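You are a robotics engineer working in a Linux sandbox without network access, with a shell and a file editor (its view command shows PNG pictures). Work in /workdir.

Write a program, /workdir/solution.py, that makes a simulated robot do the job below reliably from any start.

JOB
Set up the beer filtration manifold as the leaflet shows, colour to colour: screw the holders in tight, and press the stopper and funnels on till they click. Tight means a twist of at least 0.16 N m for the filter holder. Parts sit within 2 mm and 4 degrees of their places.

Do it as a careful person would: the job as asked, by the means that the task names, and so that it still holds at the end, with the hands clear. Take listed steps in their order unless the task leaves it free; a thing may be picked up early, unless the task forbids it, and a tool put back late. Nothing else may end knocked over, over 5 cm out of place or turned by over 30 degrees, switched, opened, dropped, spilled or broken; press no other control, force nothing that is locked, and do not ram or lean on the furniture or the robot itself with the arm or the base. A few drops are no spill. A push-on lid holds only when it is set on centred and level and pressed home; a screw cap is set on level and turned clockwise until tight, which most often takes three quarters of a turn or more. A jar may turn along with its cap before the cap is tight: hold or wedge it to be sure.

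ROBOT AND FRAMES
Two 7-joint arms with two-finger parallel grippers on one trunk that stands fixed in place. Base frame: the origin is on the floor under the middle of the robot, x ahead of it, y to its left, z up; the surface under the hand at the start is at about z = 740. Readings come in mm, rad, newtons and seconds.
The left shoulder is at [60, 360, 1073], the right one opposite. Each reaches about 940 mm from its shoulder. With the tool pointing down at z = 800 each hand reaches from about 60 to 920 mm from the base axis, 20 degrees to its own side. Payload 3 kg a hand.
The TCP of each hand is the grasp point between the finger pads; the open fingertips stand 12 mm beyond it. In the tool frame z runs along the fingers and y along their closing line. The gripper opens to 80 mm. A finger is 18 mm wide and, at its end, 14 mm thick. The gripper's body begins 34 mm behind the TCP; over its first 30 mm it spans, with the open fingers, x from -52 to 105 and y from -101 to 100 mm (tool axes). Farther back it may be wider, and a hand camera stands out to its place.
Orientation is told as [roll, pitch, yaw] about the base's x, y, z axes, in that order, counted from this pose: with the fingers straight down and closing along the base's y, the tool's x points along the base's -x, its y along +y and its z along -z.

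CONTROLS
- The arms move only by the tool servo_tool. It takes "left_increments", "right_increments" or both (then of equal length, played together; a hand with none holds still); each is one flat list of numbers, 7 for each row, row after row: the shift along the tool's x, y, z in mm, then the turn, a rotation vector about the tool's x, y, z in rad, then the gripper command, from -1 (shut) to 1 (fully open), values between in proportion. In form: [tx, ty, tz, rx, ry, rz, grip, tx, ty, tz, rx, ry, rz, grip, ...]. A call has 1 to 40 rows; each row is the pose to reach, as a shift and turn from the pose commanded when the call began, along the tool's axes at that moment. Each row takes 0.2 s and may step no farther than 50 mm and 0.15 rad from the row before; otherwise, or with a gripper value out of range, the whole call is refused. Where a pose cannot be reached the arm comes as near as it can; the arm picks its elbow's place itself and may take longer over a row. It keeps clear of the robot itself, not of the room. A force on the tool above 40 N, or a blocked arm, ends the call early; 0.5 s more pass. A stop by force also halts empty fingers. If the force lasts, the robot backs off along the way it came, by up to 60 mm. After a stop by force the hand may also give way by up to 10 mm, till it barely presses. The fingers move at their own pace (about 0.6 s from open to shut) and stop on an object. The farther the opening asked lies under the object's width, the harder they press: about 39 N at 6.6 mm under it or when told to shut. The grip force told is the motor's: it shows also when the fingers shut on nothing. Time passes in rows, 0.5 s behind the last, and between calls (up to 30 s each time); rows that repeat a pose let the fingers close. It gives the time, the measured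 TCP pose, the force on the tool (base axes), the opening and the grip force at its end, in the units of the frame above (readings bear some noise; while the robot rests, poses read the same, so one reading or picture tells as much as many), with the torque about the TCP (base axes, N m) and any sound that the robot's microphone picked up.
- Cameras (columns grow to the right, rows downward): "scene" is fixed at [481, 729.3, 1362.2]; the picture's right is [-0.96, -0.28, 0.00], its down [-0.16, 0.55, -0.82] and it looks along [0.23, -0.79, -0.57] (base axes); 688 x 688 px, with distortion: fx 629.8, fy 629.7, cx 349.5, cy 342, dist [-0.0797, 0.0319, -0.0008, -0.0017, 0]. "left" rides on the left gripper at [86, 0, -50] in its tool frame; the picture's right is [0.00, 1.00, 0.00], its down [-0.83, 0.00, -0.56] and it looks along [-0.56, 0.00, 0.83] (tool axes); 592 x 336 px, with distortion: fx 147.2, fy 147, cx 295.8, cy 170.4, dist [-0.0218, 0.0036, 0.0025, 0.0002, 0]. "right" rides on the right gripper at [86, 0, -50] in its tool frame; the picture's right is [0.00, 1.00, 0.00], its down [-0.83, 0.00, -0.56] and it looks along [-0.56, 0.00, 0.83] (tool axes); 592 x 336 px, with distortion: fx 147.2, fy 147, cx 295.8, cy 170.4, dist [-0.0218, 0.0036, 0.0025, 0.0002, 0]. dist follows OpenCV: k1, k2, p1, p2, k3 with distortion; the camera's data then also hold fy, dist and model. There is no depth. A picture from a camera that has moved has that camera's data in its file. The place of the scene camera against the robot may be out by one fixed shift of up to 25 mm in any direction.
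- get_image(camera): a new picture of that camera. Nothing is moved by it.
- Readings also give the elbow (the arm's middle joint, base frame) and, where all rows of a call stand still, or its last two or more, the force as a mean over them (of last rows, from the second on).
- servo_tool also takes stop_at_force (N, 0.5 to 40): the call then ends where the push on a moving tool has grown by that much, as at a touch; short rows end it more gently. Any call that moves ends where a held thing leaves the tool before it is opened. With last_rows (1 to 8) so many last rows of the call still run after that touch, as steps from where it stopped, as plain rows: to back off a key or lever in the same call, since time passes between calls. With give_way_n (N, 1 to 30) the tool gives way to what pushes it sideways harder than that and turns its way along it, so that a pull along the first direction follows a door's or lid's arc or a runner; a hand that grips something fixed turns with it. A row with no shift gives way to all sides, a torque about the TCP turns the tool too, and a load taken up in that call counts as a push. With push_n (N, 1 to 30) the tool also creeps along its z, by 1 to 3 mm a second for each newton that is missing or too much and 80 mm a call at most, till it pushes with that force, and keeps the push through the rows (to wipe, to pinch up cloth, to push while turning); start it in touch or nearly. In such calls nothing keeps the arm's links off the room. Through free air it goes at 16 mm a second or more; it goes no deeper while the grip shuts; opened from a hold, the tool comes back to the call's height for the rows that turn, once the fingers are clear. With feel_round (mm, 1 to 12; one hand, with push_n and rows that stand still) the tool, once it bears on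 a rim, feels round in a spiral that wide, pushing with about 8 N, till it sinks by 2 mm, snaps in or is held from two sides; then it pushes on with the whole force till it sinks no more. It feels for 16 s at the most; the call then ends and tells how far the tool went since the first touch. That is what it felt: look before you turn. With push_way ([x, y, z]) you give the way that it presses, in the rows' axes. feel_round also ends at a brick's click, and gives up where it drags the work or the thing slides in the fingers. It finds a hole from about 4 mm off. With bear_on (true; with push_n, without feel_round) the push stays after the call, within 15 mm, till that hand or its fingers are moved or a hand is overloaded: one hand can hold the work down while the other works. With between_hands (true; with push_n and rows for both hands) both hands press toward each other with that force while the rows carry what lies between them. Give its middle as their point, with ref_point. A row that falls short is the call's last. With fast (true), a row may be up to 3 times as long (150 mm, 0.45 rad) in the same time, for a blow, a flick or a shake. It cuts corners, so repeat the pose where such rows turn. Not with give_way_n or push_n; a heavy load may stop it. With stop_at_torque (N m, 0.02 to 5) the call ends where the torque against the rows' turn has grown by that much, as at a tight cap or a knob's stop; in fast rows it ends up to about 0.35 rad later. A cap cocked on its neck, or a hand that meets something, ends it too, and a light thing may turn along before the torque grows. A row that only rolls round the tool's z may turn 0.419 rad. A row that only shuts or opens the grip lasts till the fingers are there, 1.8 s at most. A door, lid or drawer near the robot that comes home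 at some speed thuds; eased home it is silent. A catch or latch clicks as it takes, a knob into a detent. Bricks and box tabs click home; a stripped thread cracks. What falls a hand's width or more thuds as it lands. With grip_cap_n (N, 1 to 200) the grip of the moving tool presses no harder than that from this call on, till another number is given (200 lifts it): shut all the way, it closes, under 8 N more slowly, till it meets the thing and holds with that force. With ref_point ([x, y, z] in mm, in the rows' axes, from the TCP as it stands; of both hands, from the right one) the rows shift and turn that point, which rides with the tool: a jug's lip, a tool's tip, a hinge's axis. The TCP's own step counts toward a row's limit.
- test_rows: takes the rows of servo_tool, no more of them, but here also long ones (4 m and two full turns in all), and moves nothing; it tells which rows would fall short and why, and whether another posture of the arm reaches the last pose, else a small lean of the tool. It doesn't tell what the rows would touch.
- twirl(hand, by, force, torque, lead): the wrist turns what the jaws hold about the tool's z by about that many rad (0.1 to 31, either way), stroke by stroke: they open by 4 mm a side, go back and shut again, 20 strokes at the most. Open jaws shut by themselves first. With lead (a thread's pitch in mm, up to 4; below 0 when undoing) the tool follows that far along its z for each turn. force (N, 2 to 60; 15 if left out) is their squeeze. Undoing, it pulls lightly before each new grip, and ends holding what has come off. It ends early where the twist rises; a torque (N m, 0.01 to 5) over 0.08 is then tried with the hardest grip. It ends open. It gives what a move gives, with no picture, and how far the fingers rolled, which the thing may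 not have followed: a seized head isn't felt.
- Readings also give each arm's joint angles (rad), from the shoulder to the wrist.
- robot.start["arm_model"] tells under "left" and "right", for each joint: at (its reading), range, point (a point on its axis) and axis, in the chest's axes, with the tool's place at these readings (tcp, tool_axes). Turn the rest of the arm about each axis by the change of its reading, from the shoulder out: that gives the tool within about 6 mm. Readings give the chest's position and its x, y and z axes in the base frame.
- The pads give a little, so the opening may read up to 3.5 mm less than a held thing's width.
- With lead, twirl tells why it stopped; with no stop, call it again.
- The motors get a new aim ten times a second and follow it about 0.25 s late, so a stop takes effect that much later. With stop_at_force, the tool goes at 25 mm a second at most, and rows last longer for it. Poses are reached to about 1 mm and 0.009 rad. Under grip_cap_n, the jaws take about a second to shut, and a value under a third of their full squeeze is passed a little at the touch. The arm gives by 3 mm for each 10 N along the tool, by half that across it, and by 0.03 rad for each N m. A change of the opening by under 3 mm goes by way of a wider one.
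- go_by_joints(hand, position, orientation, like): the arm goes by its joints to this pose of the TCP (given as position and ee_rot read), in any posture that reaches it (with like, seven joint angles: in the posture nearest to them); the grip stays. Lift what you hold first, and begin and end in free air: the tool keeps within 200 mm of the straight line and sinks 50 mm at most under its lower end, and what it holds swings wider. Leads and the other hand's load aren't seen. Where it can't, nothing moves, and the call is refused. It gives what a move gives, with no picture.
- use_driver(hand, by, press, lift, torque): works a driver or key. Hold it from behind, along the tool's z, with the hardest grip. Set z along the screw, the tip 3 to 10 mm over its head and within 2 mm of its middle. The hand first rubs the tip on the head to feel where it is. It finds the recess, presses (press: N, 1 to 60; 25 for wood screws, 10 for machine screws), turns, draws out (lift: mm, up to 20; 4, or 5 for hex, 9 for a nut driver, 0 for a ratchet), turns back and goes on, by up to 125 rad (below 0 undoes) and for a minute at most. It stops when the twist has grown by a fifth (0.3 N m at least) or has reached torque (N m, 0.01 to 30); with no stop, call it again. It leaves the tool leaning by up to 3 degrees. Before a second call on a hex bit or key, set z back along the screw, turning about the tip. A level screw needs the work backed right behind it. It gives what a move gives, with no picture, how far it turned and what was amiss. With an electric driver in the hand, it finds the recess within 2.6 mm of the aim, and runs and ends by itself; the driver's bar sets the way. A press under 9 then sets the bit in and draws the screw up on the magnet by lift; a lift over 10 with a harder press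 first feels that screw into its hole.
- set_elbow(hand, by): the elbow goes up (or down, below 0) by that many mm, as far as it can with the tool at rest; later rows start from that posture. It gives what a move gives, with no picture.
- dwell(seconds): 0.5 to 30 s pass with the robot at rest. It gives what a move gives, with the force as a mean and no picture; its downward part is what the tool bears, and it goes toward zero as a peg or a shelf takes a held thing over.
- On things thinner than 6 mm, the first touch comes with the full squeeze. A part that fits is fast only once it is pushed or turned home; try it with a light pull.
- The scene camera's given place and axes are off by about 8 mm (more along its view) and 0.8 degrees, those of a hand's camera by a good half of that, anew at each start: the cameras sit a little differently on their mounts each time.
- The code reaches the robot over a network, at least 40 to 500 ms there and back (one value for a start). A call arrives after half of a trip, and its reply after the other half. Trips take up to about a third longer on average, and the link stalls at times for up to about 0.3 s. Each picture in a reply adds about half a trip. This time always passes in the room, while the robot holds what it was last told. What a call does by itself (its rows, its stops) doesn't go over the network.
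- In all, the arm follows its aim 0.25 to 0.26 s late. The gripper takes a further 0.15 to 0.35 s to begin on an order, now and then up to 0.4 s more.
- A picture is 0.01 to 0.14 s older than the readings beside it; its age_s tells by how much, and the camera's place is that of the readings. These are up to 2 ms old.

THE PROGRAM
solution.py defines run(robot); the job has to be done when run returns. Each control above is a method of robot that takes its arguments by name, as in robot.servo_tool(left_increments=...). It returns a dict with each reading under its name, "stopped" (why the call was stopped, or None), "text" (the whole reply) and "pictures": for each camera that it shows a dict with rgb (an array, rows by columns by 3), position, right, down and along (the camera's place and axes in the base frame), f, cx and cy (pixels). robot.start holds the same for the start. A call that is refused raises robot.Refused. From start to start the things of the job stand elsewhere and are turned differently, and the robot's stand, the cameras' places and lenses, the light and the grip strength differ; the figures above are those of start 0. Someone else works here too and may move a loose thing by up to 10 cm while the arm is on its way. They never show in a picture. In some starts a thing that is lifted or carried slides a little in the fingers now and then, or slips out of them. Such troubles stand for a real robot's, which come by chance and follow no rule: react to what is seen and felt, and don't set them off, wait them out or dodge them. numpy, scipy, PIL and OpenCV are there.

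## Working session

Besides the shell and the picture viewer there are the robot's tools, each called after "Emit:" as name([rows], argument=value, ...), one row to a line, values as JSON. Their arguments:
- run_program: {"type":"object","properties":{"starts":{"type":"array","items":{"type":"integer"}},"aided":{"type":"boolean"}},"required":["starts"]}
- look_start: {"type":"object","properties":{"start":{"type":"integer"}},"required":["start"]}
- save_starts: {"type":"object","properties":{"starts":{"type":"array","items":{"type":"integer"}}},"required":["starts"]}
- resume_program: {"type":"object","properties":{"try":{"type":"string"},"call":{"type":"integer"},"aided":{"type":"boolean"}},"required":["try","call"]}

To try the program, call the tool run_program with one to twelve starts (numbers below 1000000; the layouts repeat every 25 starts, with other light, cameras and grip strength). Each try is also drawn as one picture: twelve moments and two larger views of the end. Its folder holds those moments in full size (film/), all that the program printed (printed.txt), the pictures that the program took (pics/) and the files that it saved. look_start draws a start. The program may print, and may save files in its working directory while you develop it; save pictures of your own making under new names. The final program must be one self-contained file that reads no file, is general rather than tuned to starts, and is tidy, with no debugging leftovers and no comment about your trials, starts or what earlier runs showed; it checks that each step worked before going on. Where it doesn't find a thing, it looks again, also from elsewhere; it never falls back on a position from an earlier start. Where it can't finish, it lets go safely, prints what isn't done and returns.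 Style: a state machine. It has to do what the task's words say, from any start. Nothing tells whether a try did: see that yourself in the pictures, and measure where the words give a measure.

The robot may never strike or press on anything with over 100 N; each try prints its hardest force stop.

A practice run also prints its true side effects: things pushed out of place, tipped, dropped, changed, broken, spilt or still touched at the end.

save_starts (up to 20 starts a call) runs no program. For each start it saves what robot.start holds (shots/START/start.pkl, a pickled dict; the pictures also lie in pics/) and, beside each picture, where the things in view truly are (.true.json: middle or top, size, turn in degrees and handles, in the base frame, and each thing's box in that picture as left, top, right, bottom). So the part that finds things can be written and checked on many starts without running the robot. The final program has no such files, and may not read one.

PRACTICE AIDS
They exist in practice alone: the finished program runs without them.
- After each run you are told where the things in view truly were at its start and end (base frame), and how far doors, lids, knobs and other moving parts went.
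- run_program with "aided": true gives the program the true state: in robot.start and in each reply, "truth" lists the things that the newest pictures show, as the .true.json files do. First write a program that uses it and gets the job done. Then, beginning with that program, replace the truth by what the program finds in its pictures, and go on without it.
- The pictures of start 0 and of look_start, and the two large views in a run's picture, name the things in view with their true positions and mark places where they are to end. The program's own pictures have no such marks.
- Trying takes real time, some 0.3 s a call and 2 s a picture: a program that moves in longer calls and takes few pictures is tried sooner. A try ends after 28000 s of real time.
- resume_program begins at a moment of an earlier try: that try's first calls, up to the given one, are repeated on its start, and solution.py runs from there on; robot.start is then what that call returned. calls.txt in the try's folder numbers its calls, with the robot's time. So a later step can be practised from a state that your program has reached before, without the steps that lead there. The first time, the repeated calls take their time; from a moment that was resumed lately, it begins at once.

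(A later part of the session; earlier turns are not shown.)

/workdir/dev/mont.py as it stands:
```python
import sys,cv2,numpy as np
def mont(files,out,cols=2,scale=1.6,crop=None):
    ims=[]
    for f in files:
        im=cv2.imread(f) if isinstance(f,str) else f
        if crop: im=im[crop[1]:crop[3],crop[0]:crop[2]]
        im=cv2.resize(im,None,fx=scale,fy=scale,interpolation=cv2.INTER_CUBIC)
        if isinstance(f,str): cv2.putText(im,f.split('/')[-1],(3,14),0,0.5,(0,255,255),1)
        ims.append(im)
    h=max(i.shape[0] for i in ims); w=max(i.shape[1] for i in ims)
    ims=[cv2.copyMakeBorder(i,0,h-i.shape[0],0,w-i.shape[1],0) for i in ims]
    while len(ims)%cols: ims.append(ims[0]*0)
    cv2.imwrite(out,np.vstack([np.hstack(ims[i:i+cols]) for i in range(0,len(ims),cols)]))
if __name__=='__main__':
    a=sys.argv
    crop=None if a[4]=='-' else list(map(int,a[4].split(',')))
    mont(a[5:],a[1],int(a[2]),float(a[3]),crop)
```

View /workdir/dev/a.png

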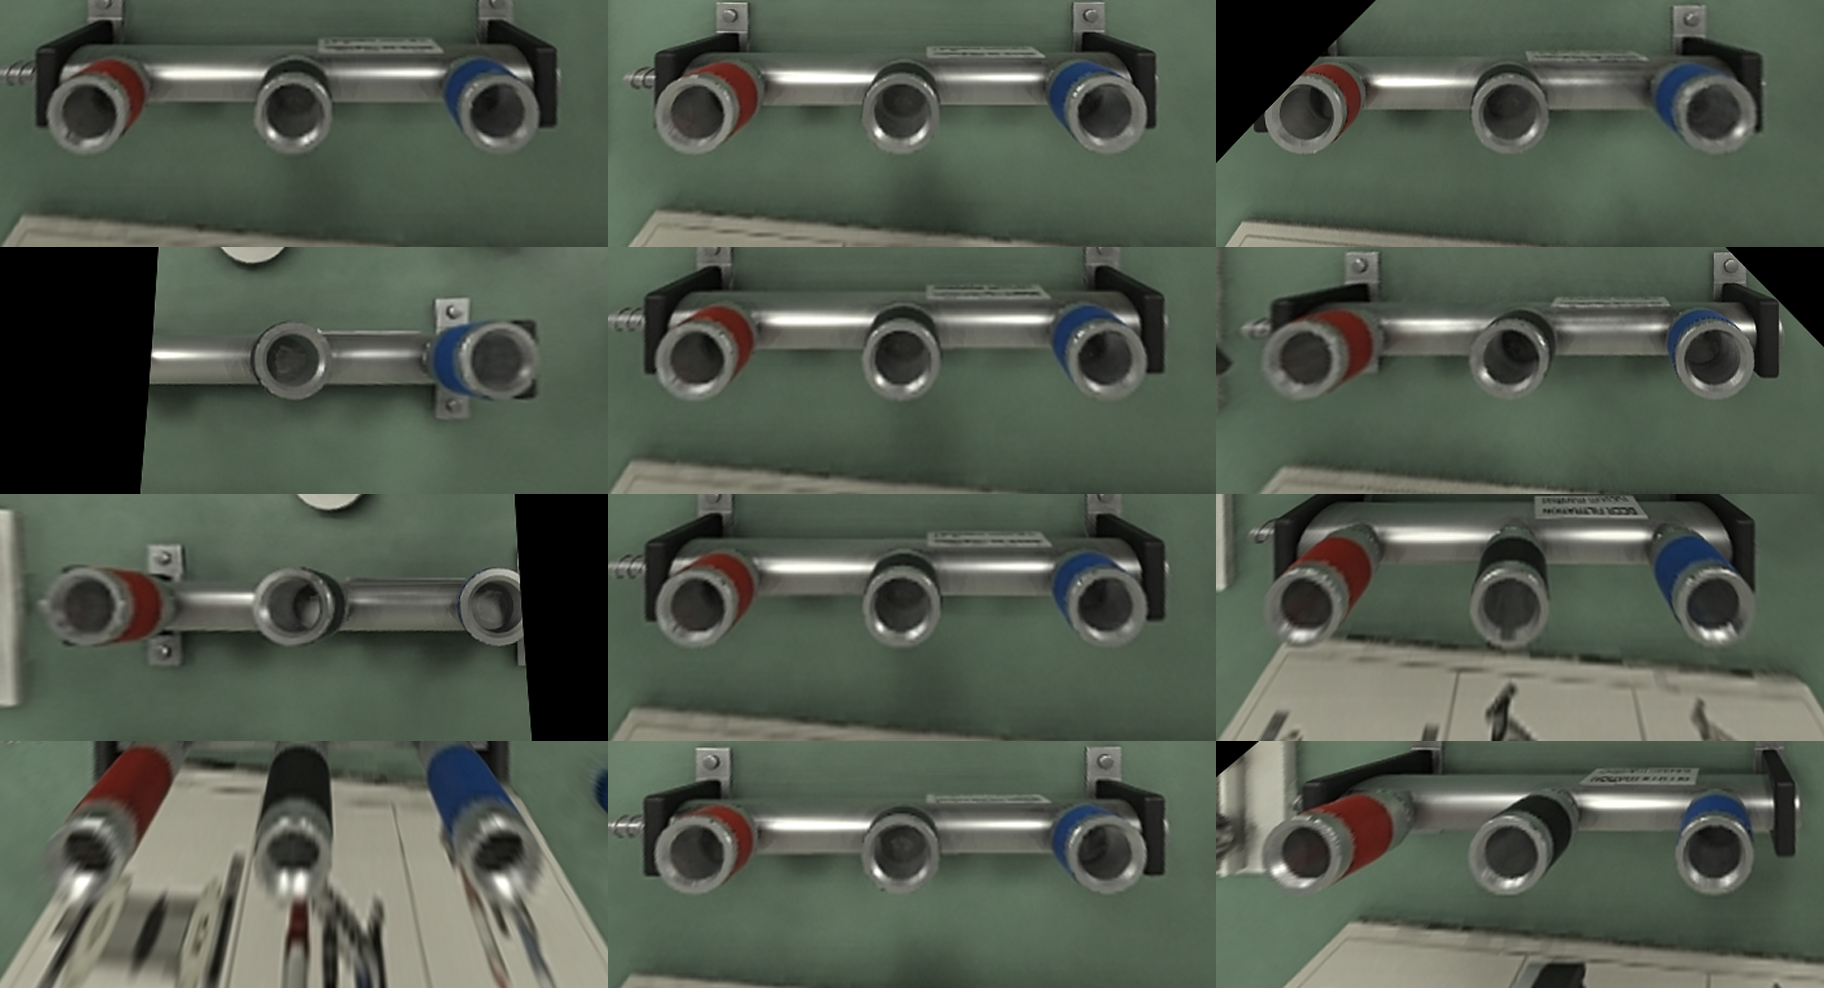

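```bash
cd /workdir; cat > dev/lib0.py <<'E'
import numpy as np, pickle, time
from scipy.spatial.transform import Rotation as Rot
R0=np.diag([-1.,1,-1])
def rpy2R(r): return Rot.from_euler('xyz',r).as_matrix()@R0
def down(yaw=0,pitch=0,roll=0): return rpy2R([roll,pitch,yaw])
def opening(mm): return float(np.clip(mm/40-1,-1,1))
class Arm:
    def __init__(s,robot,hand,st):
        s.robot=robot; s.hand=hand; s.st=st; s.grip=opening(st['r'][hand+'_grip_width']) if st['r'][hand+'_finger_force']<2 else -1; s.n=0; s.cp=s.p; s.cR=s.R
    @property
    def p(s): return np.array(s.st['r'][s.hand+'_position'],float)
    @property
    def R(s): return rpy2R(s.st['r'][s.hand+'_ee_rot'])
    def sync(s): s.cp=s.p; s.cR=s.R
    def call(s,rows,**kw):
        r=s.robot.servo_tool(**{s.hand+'_increments':[float(v) for row in rows for v in row]},**kw)
        s.st['r']=r
        l=np.array(rows[-1]); s.cp=s.cp+s.cR@l[:3]; s.cR=s.cR@Rot.from_rotvec(l[3:6]).as_matrix()
        dp=s.p-s.cp; dr=Rot.from_matrix(s.R@s.cR.T).as_rotvec()
        if r['stopped'] or 'push_n' in kw or 'give_way_n' in kw or np.linalg.norm(dp)>4: 
            if not (r['stopped'] or kw): print('   deviation',dp.round(1),dr.round(3))
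            s.sync()
        else:
            s.cp=s.cp+0.3*dp; s.cR=Rot.from_rotvec(0.3*dr).as_matrix()@s.cR
        return r
    def rows(s,p,R=None,step=30,rstep=0.12,grip=None,hold=0):
        if grip is not None: s.grip=grip
        d=s.cR.T@(np.array(p,float)-s.cp)
        w=Rot.from_matrix(s.cR.T@R).as_rotvec() if R is not None else np.zeros(3)
        n=int(max(1,np.ceil(np.linalg.norm(d)/step),np.ceil(np.linalg.norm(w)/rstep)))
        rows=[[*(d*k/n),*(w*k/n),s.grip] for k in range(1,n+1)]
        return rows+[rows[-1]]*hold
    def go(s,p,R=None,step=30,rstep=0.12,grip=None,hold=0,**kw):
        return s.call(s.rows(p,R,step,rstep,grip,hold),**kw)
    def up(s,dz,**kw): return s.go(s.cp+[0,0,dz],**kw)
    def shut(s,g,**kw):
        s.grip=g
        return s.call([[0,0,0,0,0,0,g]]*2,**kw)
    def extra(s):
        skip=('time_s','left_','right_','chest','left joints','right joints')
        return [l for l in s.st['r']['text'].split('\n') if not l.startswith(skip) or 'mean' in l]
    def brief(s,tag=''):
        r=s.st['r'];h=s.hand
        print(tag,'t',r['time_s'],'p',r[h+'_position'],'rot',r[h+'_ee_rot'],'F',r[h+'_force'],'M',r[h+'_moment'],'w',r[h+'_grip_width'],'ff',r[h+'_finger_force'],'stop',r['stopped'],s.extra())
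    def pic(s,name=None,cam=None):
        r=s.robot.get_image(camera=cam or s.hand)
        s.n+=1
        pickle.dump((r,s.st['r']),open(f'{name or s.hand+str(s.n)}.pkl','wb'))
        return r
E
cat dev/lib0.py > solution.py; cat >> solution.py <<'E'
def run(robot):
    st={'r':robot.start}
    L=Arm(robot,'left',st); Rr=Arm(robot,'right',st)
    Rr.go([450,-450,1000],down(0))
    c=robot.start['pictures']['scene']; P=c['position']+c['along']*200+c['down']*0
    # side view: tool z = camera down, tool x = away from camera
    z=c['down']/np.linalg.norm(c['down']); x=c['along']-z*(z@c['along']); x/=np.linalg.norm(x)
    Rs=np.array([x,np.cross(z,x),z]).T
    Ru=Rs@Rot.from_rotvec([0,-0.55,0]).as_matrix()
    for name,p,yaw in [('holder',[717,335,788],1.2),('funnel',[599,115,805],0.9),('lid',[519,-6,765],0),('stopper',[513,-175,770],0)]:
        L.go([*p[:2],900],down(yaw),grip=1)
        L.go(p,step=15,stop_at_force=10); L.brief(name+' down')
        L.shut(-1,grip_cap_n=20); L.brief('shut')
        L.pic(name+'_held0')
        L.go([*p[:2],900],step=15); L.brief('up')
        L.pic(name+'_held')
        L.go([550,350,1050],down(1.0))
        L.go(P,Rs); L.brief('show'); L.pic(name+'_side','scene')
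        L.go(P,Ru); L.brief('show'); L.pic(name+'_under','scene')
        L.go([550,350,1050],down(1.0))
        L.go([*p[:2],900],down(yaw))
        L.go([*p[:2],p[2]+25],down(yaw),step=15)
        L.go([*p[:2],p[2]-2],step=2,stop_at_force=4); L.brief('put')
        L.shut(1)
        L.go([*p[:2],900])
E
```

```text
(no output)
```

Emit:
run_program(starts=[0], aided=true)

```text
start 0: the program ran to its end; ended at 149 s after 69 calls; force stops 0; side effects: none; picture: runs/007_start0/film.png
truly, at the start (base frame, mm): sintered disc middle [748.0, -336.0, 757.0], turned -89.0 degrees; gasket ring middle [678.0, -338.0, 755.0], turned -89.0 degrees; funnel lid middle [615.0, -72.0, 752.0], turned -107.0 degrees; sintered disc middle [749.0, -420.0, 757.0], turned -89.0 degrees; gasket ring middle [679.0, -422.0, 755.0], turned -89.0 degrees; funnel lid middle [519.0, -6.0, 752.0], turned 151.0 degrees; filter holder middle [717.0, 335.0, 769.0], turned -95.0 degrees; filter funnel middle [865.0, 295.0, 779.0], turned -142.0 degrees; filter holder middle [709.0, 245.0, 769.0], turned -95.0 degrees; filter funnel middle [599.0, 115.0, 779.0], turned 15.0 degrees; rubber stopper middle [513.0, -175.0, 755.0], turned 64.0 degrees; drying board middle [713.0, -379.0, 746.0], turned -89.0 degrees; socket block middle [713.0, 290.0, 752.0], turned -95.0 degrees
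truly, at the end (base frame, mm): sintered disc middle [748.0, -336.0, 757.0], turned -89.0 degrees; gasket ring middle [678.0, -338.0, 755.0], turned -89.0 degrees; funnel lid middle [615.0, -72.0, 752.0], turned -107.0 degrees; sintered disc middle [749.0, -420.0, 757.0], turned -89.0 degrees; gasket ring middle [679.0, -422.0, 755.0], turned -89.0 degrees; funnel lid middle [518.0, -6.0, 752.0], turned 150.0 degrees; filter holder middle [718.0, 336.0, 769.0], turned -95.0 degrees; filter funnel middle [865.0, 295.0, 779.0], turned -142.0 degrees; filter holder middle [709.0, 245.0, 769.0], turned -95.0 degrees; filter funnel middle [597.0, 114.0, 779.0], turned 15.0 degrees; rubber stopper middle [511.0, -176.0, 755.0], turned 64.0 degrees; drying board middle [713.0, -379.0, 746.0], turned -89.0 degrees; hose plug middle [506.0, -758.0, 748.0], turned 0.0 degrees; manifold leaflet middle [934.0, -47.0, 873.0], turned -95.0 degrees; hose plug middle [566.0, -798.0, 748.0], turned 0.0 degrees
-0.001]
lid down t 78.1 p [519.8, -3.3, 764.5] rot [0.004, 0.003, 0.004] F [-0.2, -0.2, -0.7] M [-0.01, 0.0, -0.02] w 80.1 ff 0.0 stop None []
shut t 82.1 p [519.9, -3.2, 764.6] rot [0.004, 0.003, 0.004] F [0.0, 1.0, 0.3] M [-0.04, 0.03, 0.0] w 13.2 ff 18.2 stop None ['left_mean force: [0.09, 0.04, 0.05]', 'right_mean force: [0.07, -0.11, -0.03]']
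up t 85.1 p [517.8, -5.0, 900.1] rot [0.004, 0.003, 0.004] F [0.2, -0.2, -0.1] M [-0.02, 0.01, 0.01] w 13.2 ff 18.1 stop None []
   deviation [ 0.9  1.4 -4. ] [-0.004 -0.003  0.003]
   deviation [ 3.7 -0.4  5.1] [ 0.003  0.003 -0.006]
show t 91.2 p [530.6, 571.2, 1253.1] rot [0.003, -0.611, 1.846] F [0.8, 0.0, 0.9] M [0.03, 0.01, 0.06] w 13.2 ff 18.2 stop None []
show t 93.2 p [525.7, 571.8, 1247.1] rot [0.002, -1.159, 1.855] F [0.5, -0.1, -0.4] M [0.01, 0.01, -0.03] w 13.2 ff 17.9 stop None []
put t 105.8 p [518.4, -5.8, 764.8] rot [0.0, 0.004, 0.002] F [0.3, 0.2, -0.2] M [0.01, 0.01, 0.0] w 13.2 ff 17.8 stop stopped in row 14 (left hand): the force on the tool changed by as much as was asked; the commanded pose now lies on the row's line, as far along as the tool got ["stopped in row 14 (left hand): the force on the tool changed by as much as was asked; the commanded pose now lies on the row's line, as far along as the tool got"]
stopper down t 116.9 p [513.2, -176.4, 769.0] rot [-0.002, -0.005, 0.0] F [-0.5, 0.3, -0.1] M [0.01, -0.01, -0.02] w 80.1 ff 0.1 stop None []
shut t 120.1 p [513.6, -176.3, 769.1] rot [-0.002, -0.005, 0.0] F [-0.6, -0.7, -0.8] M [0.0, -0.02, -0.04] w 31.0 ff 17.8 stop None ['left_mean force: [0.04, 0.05, 0.08]', 'right_mean force: [-0.06, 0.01, -0.01]']
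up t 122.8 p [513.4, -173.7, 901.5] rot [0.0, -0.005, 0.0] F [1.0, 0.2, 0.2] M [0.02, -0.03, 0.0] w 31.0 ff 17.4 stop None []
show t 130.1 p [527.3, 572.5, 1249.5] rot [-0.002, -0.612, 1.854] F [-0.5, -0.3, -0.3] M [0.03, 0.02, 0.01] w 31.0 ff 17.6 stop None []
show t 131.9 p [528.1, 571.6, 1249.1] rot [-0.002, -1.157, 1.853] F [-0.8, 0.5, 0.2] M [-0.02, -0.04, -0.02] w 31.0 ff 17.4 stop None []
put t 145.4 p [512.3, -175.7, 768.9] rot [0.0, 0.004, 0.002] F [-0.3, 1.3, 0.3] M [0.01, 0.0, -0.03] w 31.0 ff 18.2 stop stopped in row 14 (left hand): the force on the tool changed by as much as was asked; the commanded pose now lies on the row's line, as far along as the tool got ["stopped in row 14 (left hand): the force on the tool changed by as much as was asked; the commanded pose now lies on the row's line, as far along as the tool got"]
```

```bash
cd /workdir; cat runs/007_start0/printed.txt | cut -c1-300 | head -8;  python3 dev/mont.py dev/a.png 4 1.3 170,150,530,560 $(ls runs/007_start0/pics/*scene.png | tail -8)
```

```text
holder down t 10.4 p [717.0, 334.5, 787.8] rot [0.002, 0.0, 1.199] F [-0.1, -0.4, 0.3] M [0.01, -0.04, -0.02] w 80.0 ff 0.2 stop None []
shut t 13.1 p [717.0, 334.5, 787.9] rot [0.002, 0.0, 1.199] F [0.0, 0.6, 0.7] M [0.05, -0.03, 0.02] w 45.6 ff 19.2 stop None ['left_mean force: [-0.11, -0.07, 0.11]', 'right_mean force: [0.04, -0.13, 0.09]']
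up t 15.6 p [718.4, 337.2, 901.4] rot [0.002, 0.0, 1.199] F [-0.2, 0.8, -1.6] M [0.0, 0.0, 0.0] w 45.6 ff 18.2 stop None []
   deviation [-0.2 -1.3 -4.3] [-0.002 -0.003 -0.003]
   deviation [-3.4  3.7  4.9] [-0.     0.006  0.007]
show t 20.9 p [523.5, 575.3, 1252.9] rot [0.007, -0.609, 1.857] F [-0.5, -0.1, -1.7] M [-0.03, 0.02, 0.01] w 45.6 ff 18.6 stop None []
   deviation [ 2.6 -3.2 -0.2] [ 0.005 -0.009 -0.003]
show t 22.8 p [529.5, 568.4, 1247.8] rot [-0.026, -1.16, 1.875] F [-1.1, 0.0, -0.3] M [-0.01, -0.03, 0.02] w 45.6 ff 18.5 stop None []
```

View /workdir/dev/a.png

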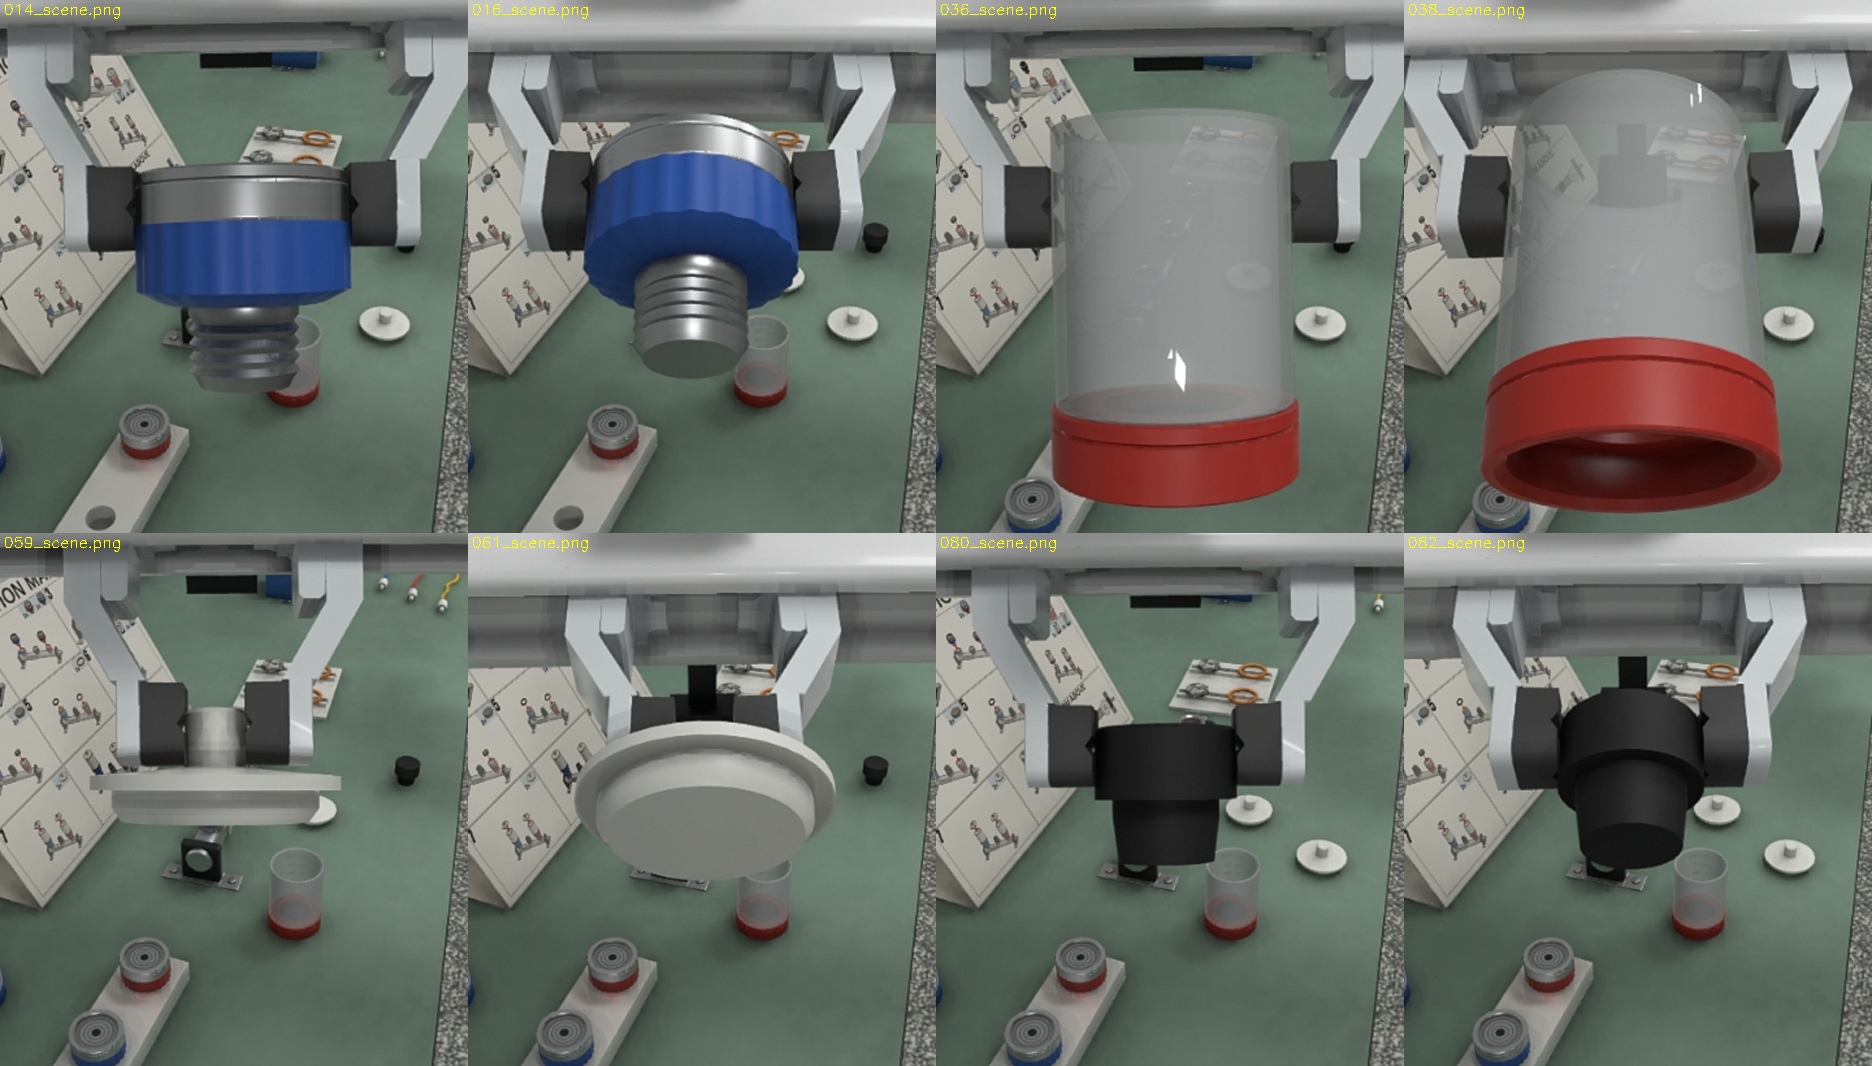

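```bash
cd /workdir; cat dev/lib0.py > solution.py; cat >> solution.py <<'E'
def truth(robot,A,names):
    r=robot.get_image(camera=A.hand)
    for t in r['truth']:
        if t['name'] in names: print('   T',t)
def run(robot):
    st={'r':robot.start}
    L=Arm(robot,'left',st); Rr=Arm(robot,'right',st)
    Rr.go([450,-450,1000],down(0))
    for p,port in [([716,335,790],[711,34.7]),([708,245,790],[711,-155.3])]:
        L.go([*p[:2],900],down(0),grip=opening(66))
        L.go(p,step=15,stop_at_force=10); L.brief('down')
        L.shut(-1); L.brief('shut')
        L.go([*p[:2],900],step=15); L.brief('up')
        L.go([*port,900]); L.go([*port,862]); L.pic()
        L.go([*port,825],step=2,stop_at_force=4); L.brief('in')
        truth(robot,L,['filter holder'])
        if port[1]>0:
            r=robot.twirl(hand='left',by=15,force=20,torque=0.22,lead=3); st['r']=r; L.sync(); L.grip=opening(r['left_grip_width']); L.brief('twirl')
            truth(robot,L,['filter holder'])
        else:
            L.call([[0,0,0,0,0,0,-1]]*3,push_n=5); L.brief('push')
            for k in range(4):
                L.call([[0,0,0,0,0,0.2*i,-1] for i in range(1,4)],push_n=5,stop_at_torque=0.2); L.brief('turn')
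            truth(robot,L,['filter holder'])
            L.shut(opening(60)); L.go(L.cp,down(0))
            r=robot.twirl(hand='left',by=15,force=20,torque=0.22,lead=3); st['r']=r; L.sync(); L.grip=opening(r['left_grip_width']); L.brief('twirl')
            truth(robot,L,['filter holder'])
        L.shut(opening(66))
        L.up(60); L.go([*port,900],down(0)); 
        truth(robot,L,['filter holder'])
    p=[512,-175,770]; port=[711,-60.3]
    L.go([*p[:2],900],down(0),grip=opening(50))
    L.go(p,step=15,stop_at_force=10); L.brief('down')
    L.shut(-1); L.brief('shut')
    L.go([*p[:2],900],step=15); L.brief('up')
    L.go([*port,900]); L.go([*port,850]); L.pic()
    L.go([*port,820],step=2,stop_at_force=4); L.brief('in')
    for k in range(8):
        L.up(-1.5); L.brief('press')
        if L.st['r']['left_force'][2]>28: break
    truth(robot,L,['rubber stopper'])
    L.shut(opening(50)); L.up(60)
    truth(robot,L,['rubber stopper'])
    L.go([760,-155,880]); L.pic('h1')
    L.go([790,-155,865]); L.pic('h2')
    L.go([720,-155,865]); L.pic('h3')
    L.go([720,-155,900]);
    c=robot.start['pictures']['scene']; P=c['position']+c['along']*400+c['down']*80
    z=c['down']/np.linalg.norm(c['down']); x=c['along']-z*(z@c['along']); x/=np.linalg.norm(x)
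    Rs=np.array([x,np.cross(z,x),z]).T
    L.go([550,350,1050],down(1.0),grip=1)
    L.go(P,Rs,hold=3); L.brief('show'); L.pic('hand1','scene')
    L.go(P,Rs@Rot.from_rotvec([0,0,np.pi/2]).as_matrix(),hold=3); L.brief('show'); L.pic('hand2','scene')
    L.go(P,Rs@Rot.from_rotvec([0,0,np.pi]).as_matrix(),hold=3); L.brief('show'); L.pic('hand3','scene')
    L.go(P,Rs@Rot.from_rotvec([0,0,np.pi/2]).as_matrix(),hold=3)
    L.go(P,Rs,hold=3);
    L.go(c['position']+c['along']*300,Rs@Rot.from_rotvec([0,-1.0,0]).as_matrix(),hold=3); L.brief('show'); L.pic('hand4','scene')
    L.go([550,350,1050],down(1.0),grip=1)
    L.go([500,400,1000],down(0.0),grip=1)
E
```

```text
(no output)
```

Emit:
run_program(starts=[0], aided=true)

```text
start 0: the program ran to its end; ended at 197 s after 79 calls; force stops 0; side effects: none; picture: runs/008_start0/film.png
truly, at the start (base frame, mm): sintered disc middle [748.0, -336.0, 757.0], turned -89.0 degrees; gasket ring middle [678.0, -338.0, 755.0], turned -89.0 degrees; funnel lid middle [615.0, -72.0, 752.0], turned -107.0 degrees; sintered disc middle [749.0, -420.0, 757.0], turned -89.0 degrees; gasket ring middle [679.0, -422.0, 755.0], turned -89.0 degrees; funnel lid middle [519.0, -6.0, 752.0], turned 151.0 degrees; filter holder middle [717.0, 335.0, 769.0], turned -95.0 degrees; filter funnel middle [865.0, 295.0, 779.0], turned -142.0 degrees; filter holder middle [709.0, 245.0, 769.0], turned -95.0 degrees; filter funnel middle [599.0, 115.0, 779.0], turned 15.0 degrees; rubber stopper middle [513.0, -175.0, 755.0], turned 64.0 degrees; drying board middle [713.0, -379.0, 746.0], turned -89.0 degrees; socket block middle [713.0, 290.0, 752.0], turned -95.0 degrees
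truly, at the end (base frame, mm): sintered disc middle [748.0, -336.0, 757.0], turned -89.0 degrees; gasket ring middle [678.0, -338.0, 755.0], turned -89.0 degrees; funnel lid middle [615.0, -72.0, 752.0], turned -107.0 degrees; sintered disc middle [749.0, -420.0, 757.0], turned -89.0 degrees; gasket ring middle [679.0, -422.0, 755.0], turned -89.0 degrees; funnel lid middle [519.0, -6.0, 752.0], turned 151.0 degrees; filter holder middle [710.0, 35.0, 818.0], turned 127.0 degrees; filter funnel middle [865.0, 295.0, 779.0], turned -142.0 degrees; filter holder middle [819.0, -156.0, 769.0], turned 44.0 degrees; filter funnel middle [599.0, 115.0, 779.0], turned 15.0 degrees; rubber stopper middle [710.0, -60.0, 813.0], turned 64.0 degrees; socket block middle [713.0, 289.0, 752.0], turned -95.0 degrees; drying board middle [713.0, -379.0, 746.0], turned -89.0 degrees; hose plug middle [506.0, -758.0, 748.0], turned 0.0 degrees; probe rack middle [785.0, 670.0, 801.0], turned -90.0 degrees; hose plug middle [566.0, -798.0, 748.0], turned 0.0 degrees
as was asked; the commanded pose now lies on the row's line, as far along as the tool got"]
press t 145.2 p [711.2, -60.3, 837.8] rot [0.0, 0.005, 0.0] F [-6.7, 2.5, 1.8] M [0.09, 0.16, -0.02] w 30.4 ff 38.4 stop None []
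press t 146.1 p [711.1, -60.1, 837.5] rot [-0.002, 0.002, 0.0] F [-4.6, 1.4, 1.6] M [0.01, 0.05, 0.03] w 30.4 ff 38.9 stop None []
press t 146.9 p [711.1, -60.3, 836.9] rot [-0.002, 0.002, 0.0] F [-4.9, 1.8, 5.7] M [0.0, 0.09, -0.02] w 30.4 ff 39.3 stop None []
press t 147.7 p [710.9, -60.0, 833.5] rot [-0.002, 0.003, -0.002] F [-6.3, 0.9, 3.2] M [-0.04, 0.15, 0.04] w 30.4 ff 39.2 stop None []
press t 148.6 p [710.9, -60.1, 833.1] rot [-0.002, 0.003, 0.0] F [-8.2, 1.4, 3.7] M [-0.01, 0.13, 0.0] w 30.4 ff 38.8 stop None []
press t 149.4 p [710.4, -60.1, 832.6] rot [-0.002, 0.003, 0.0] F [-7.3, 1.4, 5.2] M [-0.03, 0.09, 0.01] w 30.4 ff 39.0 stop None []
press t 150.3 p [710.4, -60.3, 831.8] rot [-0.002, 0.002, 0.0] F [-10.4, 2.6, 8.0] M [0.02, 0.09, -0.01] w 30.4 ff 38.5 stop None []
press t 151.1 p [709.8, -60.2, 829.9] rot [-0.002, 0.002, 0.0] F [-13.2, 5.2, 7.6] M [0.03, 0.08, 0.0] w 30.4 ff 39.1 stop None ['heard: snap']
   T {'name': 'rubber stopper', 'centre': [710.0, -60.0, 813.0], 'size': [32.0, 32.0, 30.0], 'yaw': 64.0, 'tilt': 0, 'foot_top_z': [798.0, 828.0]}
   T {'name': 'rubber stopper', 'centre': [710.0, -60.0, 813.0], 'size': [32.0, 32.0, 30.0], 'yaw': 64.0, 'tilt': 0, 'foot_top_z': [798.0, 828.0]}
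   deviation [-31.2  62.6   4.5] [-0.002 -0.002  0.   ]
   deviation [-61.2  62.7  18.6] [0. 0. 0.]
   deviation [ 7.8 60.4 18. ] [-0.    -0.002  0.   ]
   deviation [  6.1  57.7 -16.4] [0. 0. 0.]
show t 171.1 p [558.2, 457.8, 1068.4] rot [-0.003, -0.611, 1.855] F [0.3, 0.9, -0.4] M [-0.05, 0.0, -0.01] w 79.6 ff 0.1 stop None ['left_mean force: [-0.01, 0.14, 0.19]', 'right_mean force: [-0.04, -0.01, 0.13]']
show t 175.3 p [560.1, 457.5, 1067.8] rot [0.609, 0.002, 0.286] F [-0.2, 0.1, -0.4] M [0.02, -0.01, 0.01] w 79.6 ff 0.1 stop None ['left_mean force: [0.1, 0.28, 0.06]', 'right_mean force: [0.05, 0.04, 0.06]']
show t 179.6 p [559.8, 456.3, 1068.9] rot [-0.002, 0.609, -1.288] F [0.7, 0.2, -0.5] M [-0.01, 0.0, -0.03] w 79.6 ff 0.0 stop None ['left_mean force: [0.04, -0.08, 0.02]', 'right_mean force: [0.17, 0.11, 0.05]']
show t 191.0 p [550.5, 493.3, 1190.8] rot [3.091, -1.534, -1.234] F [0.2, -0.5, -0.1] M [-0.01, 0.0, -0.01] w 79.6 ff 0.1 stop None ['left_mean force: [-0.22, 0.32, -0.06]', 'right_mean force: [-0.03, 0.19, -0.15]']
```

```bash
cd /workdir; cat runs/008_start0/printed.txt | cut -c1-520 | head -40
```

```text
down t 10.5 p [716.1, 334.2, 789.6] rot [0.0, 0.0, 0.0] F [0.6, 0.1, 0.1] M [-0.01, 0.01, 0.01] w 65.8 ff 0.1 stop None []
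shut t 12.5 p [716.0, 334.4, 789.5] rot [0.0, 0.0, 0.0] F [0.7, 0.8, 0.1] M [-0.04, 0.02, 0.05] w 45.3 ff 39.3 stop None ['left_mean force: [0.06, 0.24, 0.01]', 'right_mean force: [0.07, 0.12, 0.04]']
up t 14.8 p [717.3, 337.2, 901.2] rot [0.0, 0.002, 0.0] F [0.1, 0.7, -1.4] M [-0.05, -0.03, -0.02] w 45.3 ff 39.6 stop None []
in t 20.9 p [711.0, 34.0, 852.7] rot [0.0, 0.002, 0.0] F [-1.0, 0.6, -1.4] M [-0.01, 0.02, 0.01] w 45.3 ff 39.0 stop stopped in row 7 (left hand): the force on the tool changed by as much as was asked; the commanded pose now lies on the row's line, as far along as the tool got ["stopped in row 7 (left hand): the force on the tool changed by as much as was asked; the commanded pose now lies on the row's line, as far along as the tool got"]
   T {'name': 'filter holder', 'centre': [712.0, 34.0, 832.0], 'size': [46.0, 46.0, 46.0], 'yaw': -95.0, 'tilt': 0, 'foot_top_z': [809.0, 855.0]}
   T {'name': 'filter holder', 'centre': [709.0, 245.0, 769.0], 'size': [46.0, 46.0, 46.0], 'yaw': -95.0, 'tilt': 0, 'foot_top_z': [746.0, 792.0]}
twirl t 76.8 p [709.8, 34.8, 846.8] rot [-0.009, -0.002, -2.431] F [-0.8, 0.9, 0.0] M [0.01, 0.01, -0.02] w 68.5 ff 0.0 stop None ['left_mean force: [-0.06, -0.25, -0.12]', 'right_mean force: [0.04, -0.28, -0.02]', 'fingers rolled: 14.992', 'strokes: 6']
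   T {'name': 'filter holder', 'centre': [710.0, 35.0, 818.0], 'size': [46.0, 46.0, 46.0], 'yaw': 127.0, 'tilt': 0, 'foot_top_z': [795.0, 841.0]}
   T {'name': 'filter holder', 'centre': [709.0, 245.0, 769.0], 'size': [46.0, 46.0, 46.0], 'yaw': -95.0, 'tilt': 0, 'foot_top_z': [746.0, 792.0]}
   T {'name': 'filter holder', 'centre': [710.0, 35.0, 818.0], 'size': [46.0, 46.0, 46.0], 'yaw': 127.0, 'tilt': 0, 'foot_top_z': [795.0, 841.0]}
   T {'name': 'filter holder', 'centre': [709.0, 245.0, 769.0], 'size': [46.0, 46.0, 46.0], 'yaw': -95.0, 'tilt': 0, 'foot_top_z': [746.0, 792.0]}
down t 92.2 p [708.4, 243.3, 789.4] rot [-0.002, -0.002, 0.002] F [0.2, 0.8, -0.4] M [0.01, 0.01, 0.05] w 65.4 ff 0.1 stop None []
shut t 94.2 p [708.7, 243.4, 789.7] rot [0.0, -0.002, 0.002] F [-1.6, 2.2, -0.4] M [0.07, 0.06, 0.0] w 45.5 ff 39.3 stop None ['left_mean force: [-0.5, 1.56, 0.4]', 'right_mean force: [0.2, 0.28, -0.15]']
up t 96.4 p [707.8, 241.7, 900.3] rot [-0.002, -0.002, 0.002] F [0.7, -0.2, -1.2] M [0.0, 0.03, 0.01] w 45.5 ff 39.1 stop None []
   deviation [-1.9 36.1  0.4] [-0.001 -0.     0.   ]
   deviation [-2.8 34.1 35.1] [0. 0. 0.]
in t 103.0 p [708.9, -121.4, 887.6] rot [-0.004, -0.004, 0.002] F [-0.4, -0.1, -1.6] M [-0.01, 0.0, -0.01] w 45.5 ff 39.3 stop None ['left hand out of reach, approached as far as the arm can: row 6 (row 6: the arm is stretched; short by 3.0 mm and 0.0 rad)']
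   T {'name': 'filter holder', 'centre': [710.0, 35.0, 818.0], 'size': [46.0, 46.0, 46.0], 'yaw': 127.0, 'tilt': 0, 'foot_top_z': [795.0, 841.0]}
   T {'name': 'filter holder', 'centre': [709.0, -121.0, 867.0], 'size': [46.0, 46.0, 46.0], 'yaw': -95.0, 'tilt': 1, 'foot_top_z': [844.0, 890.0]}
push t 104.5 p [708.5, -122.0, 881.5] rot [-0.002, -0.002, 0.002] F [-0.5, 0.4, -1.1] M [-0.01, -0.04, 0.0] w 45.5 ff 38.8 stop None ['left_mean force: [-0.11, -0.34, -1.4]', 'right_mean force: [-0.11, 0.0, -0.04]']
turn t 105.8 p [709.0, -121.9, 873.7] rot [0.0, -0.004, -0.599] F [0.6, -0.8, -2.3] M [0.04, -0.03, 0.0] w 45.5 ff 38.5 stop None []
turn t 107.0 p [708.3, -122.2, 868.4] rot [0.003, -0.004, -1.206] F [0.8, -0.9, -1.3] M [0.0, -0.01, 0.01] w 45.5 ff 39.0 stop None []
turn t 108.2 p [709.4, -121.3, 861.9] rot [0.003, -0.003, -1.796] F [-0.3, -0.6, -1.5] M [-0.05, -0.01, 0.02] w 45.5 ff 39.0 stop None []
turn t 109.5 p [708.7, -122.0, 855.7] rot [0.004, 0.002, -2.402] F [-0.6, 0.9, -1.1] M [-0.02, 0.0, -0.03] w 45.5 ff 38.9 stop None []
   T {'name': 'filter holder', 'centre': [710.0, 35.0, 818.0], 'size': [46.0, 46.0, 46.0], 'yaw': 127.0, 'tilt': 0, 'foot_top_z': [795.0, 841.0]}
   T {'name': 'filter holder', 'centre': [709.0, -123.0, 835.0], 'size': [46.0, 46.0, 46.0], 'yaw': 127.0, 'tilt': 1, 'foot_top_z': [812.0, 859.0]}
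twirl t 120.6 p [707.2, -122.2, 855.6] rot [-0.001, -0.002, 0.0] F [-0.2, -0.1, 0.0] M [0.03, 0.02, -0.01] w 0.1 ff 12.1 stop the jaws are shut, and hold nothing ['left_mean force: [-0.01, -0.15, 0.08]', 'right_mean force: [-0.06, -0.21, 0.1]', 'fingers rolled: 0.0', 'strokes: 0', 'stopped: the jaws are shut, and hold nothing']
   T {'name': 'filter holder', 'centre': [710.0, 35.0, 818.0], 'size': [46.0, 46.0, 46.0], 'yaw': 127.0, 'tilt': 0, 'foot_top_z': [795.0, 841.0]}
   T {'name': 'filter holder', 'centre': [819.0, -156.0, 769.0], 'size': [46.0, 46.0, 46.0], 'yaw': 44.0, 'tilt': 108, 'foot_top_z': [731.0, 807.0]}
   deviation [-6.  32.  14.9] [-0.001 -0.    -0.   ]
   T {'name': 'filter holder', 'centre': [710.0, 35.0, 818.0], 'size': [46.0, 46.0, 46.0], 'yaw': 127.0, 'tilt': 0, 'foot_top_z': [795.0, 841.0]}
   T {'name': 'filter holder', 'centre': [819.0, -156.0, 769.0], 'size': [46.0, 46.0, 46.0], 'yaw': 44.0, 'tilt': 108, 'foot_top_z': [731.0, 807.0]}
down t 134.1 p [511.8, -175.0, 771.8] rot [-0.001, 0.0, 0.0] F [-0.6, -0.2, -0.1] M [-0.01, -0.02, -0.02] w 50.2 ff 0.0 stop None []
shut t 136.0 p [512.0, -174.9, 771.9] rot [-0.001, 0.0, 0.0] F [-0.1, 0.6, -0.2] M [-0.01, 0.0, 0.01] w 30.4 ff 38.9 stop None ['left_mean force: [-0.02, -0.05, 0.14]', 'right_mean force: [0.28, 0.08, 0.06]']
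up t 138.5 p [513.0, -173.8, 898.1] rot [-0.001, 0.0, 0.0] F [0.4, -0.2, -0.3] M [0.04, 0.01, 0.01] w 30.4 ff 38.7 stop None []
in t 144.4 p [710.9, -60.1, 837.8] rot [-0.002, 0.002, 0.0] F [-2.7, -0.1, -0.2] M [0.0, 0.07, 0.02] w 30.4 ff 39.2 stop stopped in row 8 (left hand): the force on the tool changed by as much as was asked; the commanded pose now lies on the row's line, as far along as the tool got ["stopped in row 8 (left hand): the force on the tool changed by as much as was asked; the commanded pose now lies on the row's line, as far along as the tool got"]
press t 145.2 p [711.2, -60.3, 837.8] rot [0.0, 0.005, 0.0] F [-6.7, 2.5, 1.8] M [0.09, 0.16, -0.02] w 30.4 ff 38.4 stop None []
press t 146.1 p [711.1, -60.1, 837.5] rot [-0.002, 0.002, 0.0] F [-4.6, 1.4, 1.6] M [0.01, 0.05, 0.03] w 30.4 ff 38.9 stop None []
press t 146.9 p [711.1, -60.3, 836.9] rot [-0.002, 0.002, 0.0] F [-4.9, 1.8, 5.7] M [0.0, 0.09, -0.02] w 30.4 ff 39.3 stop None []
press t 147.7 p [710.9, -60.0, 833.5] rot [-0.002, 0.003, -0.002] F [-6.3, 0.9, 3.2] M [-0.04, 0.15, 0.04] w 30.4 ff 39.2 stop None []
```

```bash
cd /workdir; python3 dev/mont.py dev/a.png 2 1.25 - $(ls runs/008_start0/pics/*scene.png | tail -4); python3 dev/mont.py dev/b.png 2 1.6 - $(ls runs/008_start0/pics/*left.png | head -5 | tail -4)
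```

```text
(no output)
```

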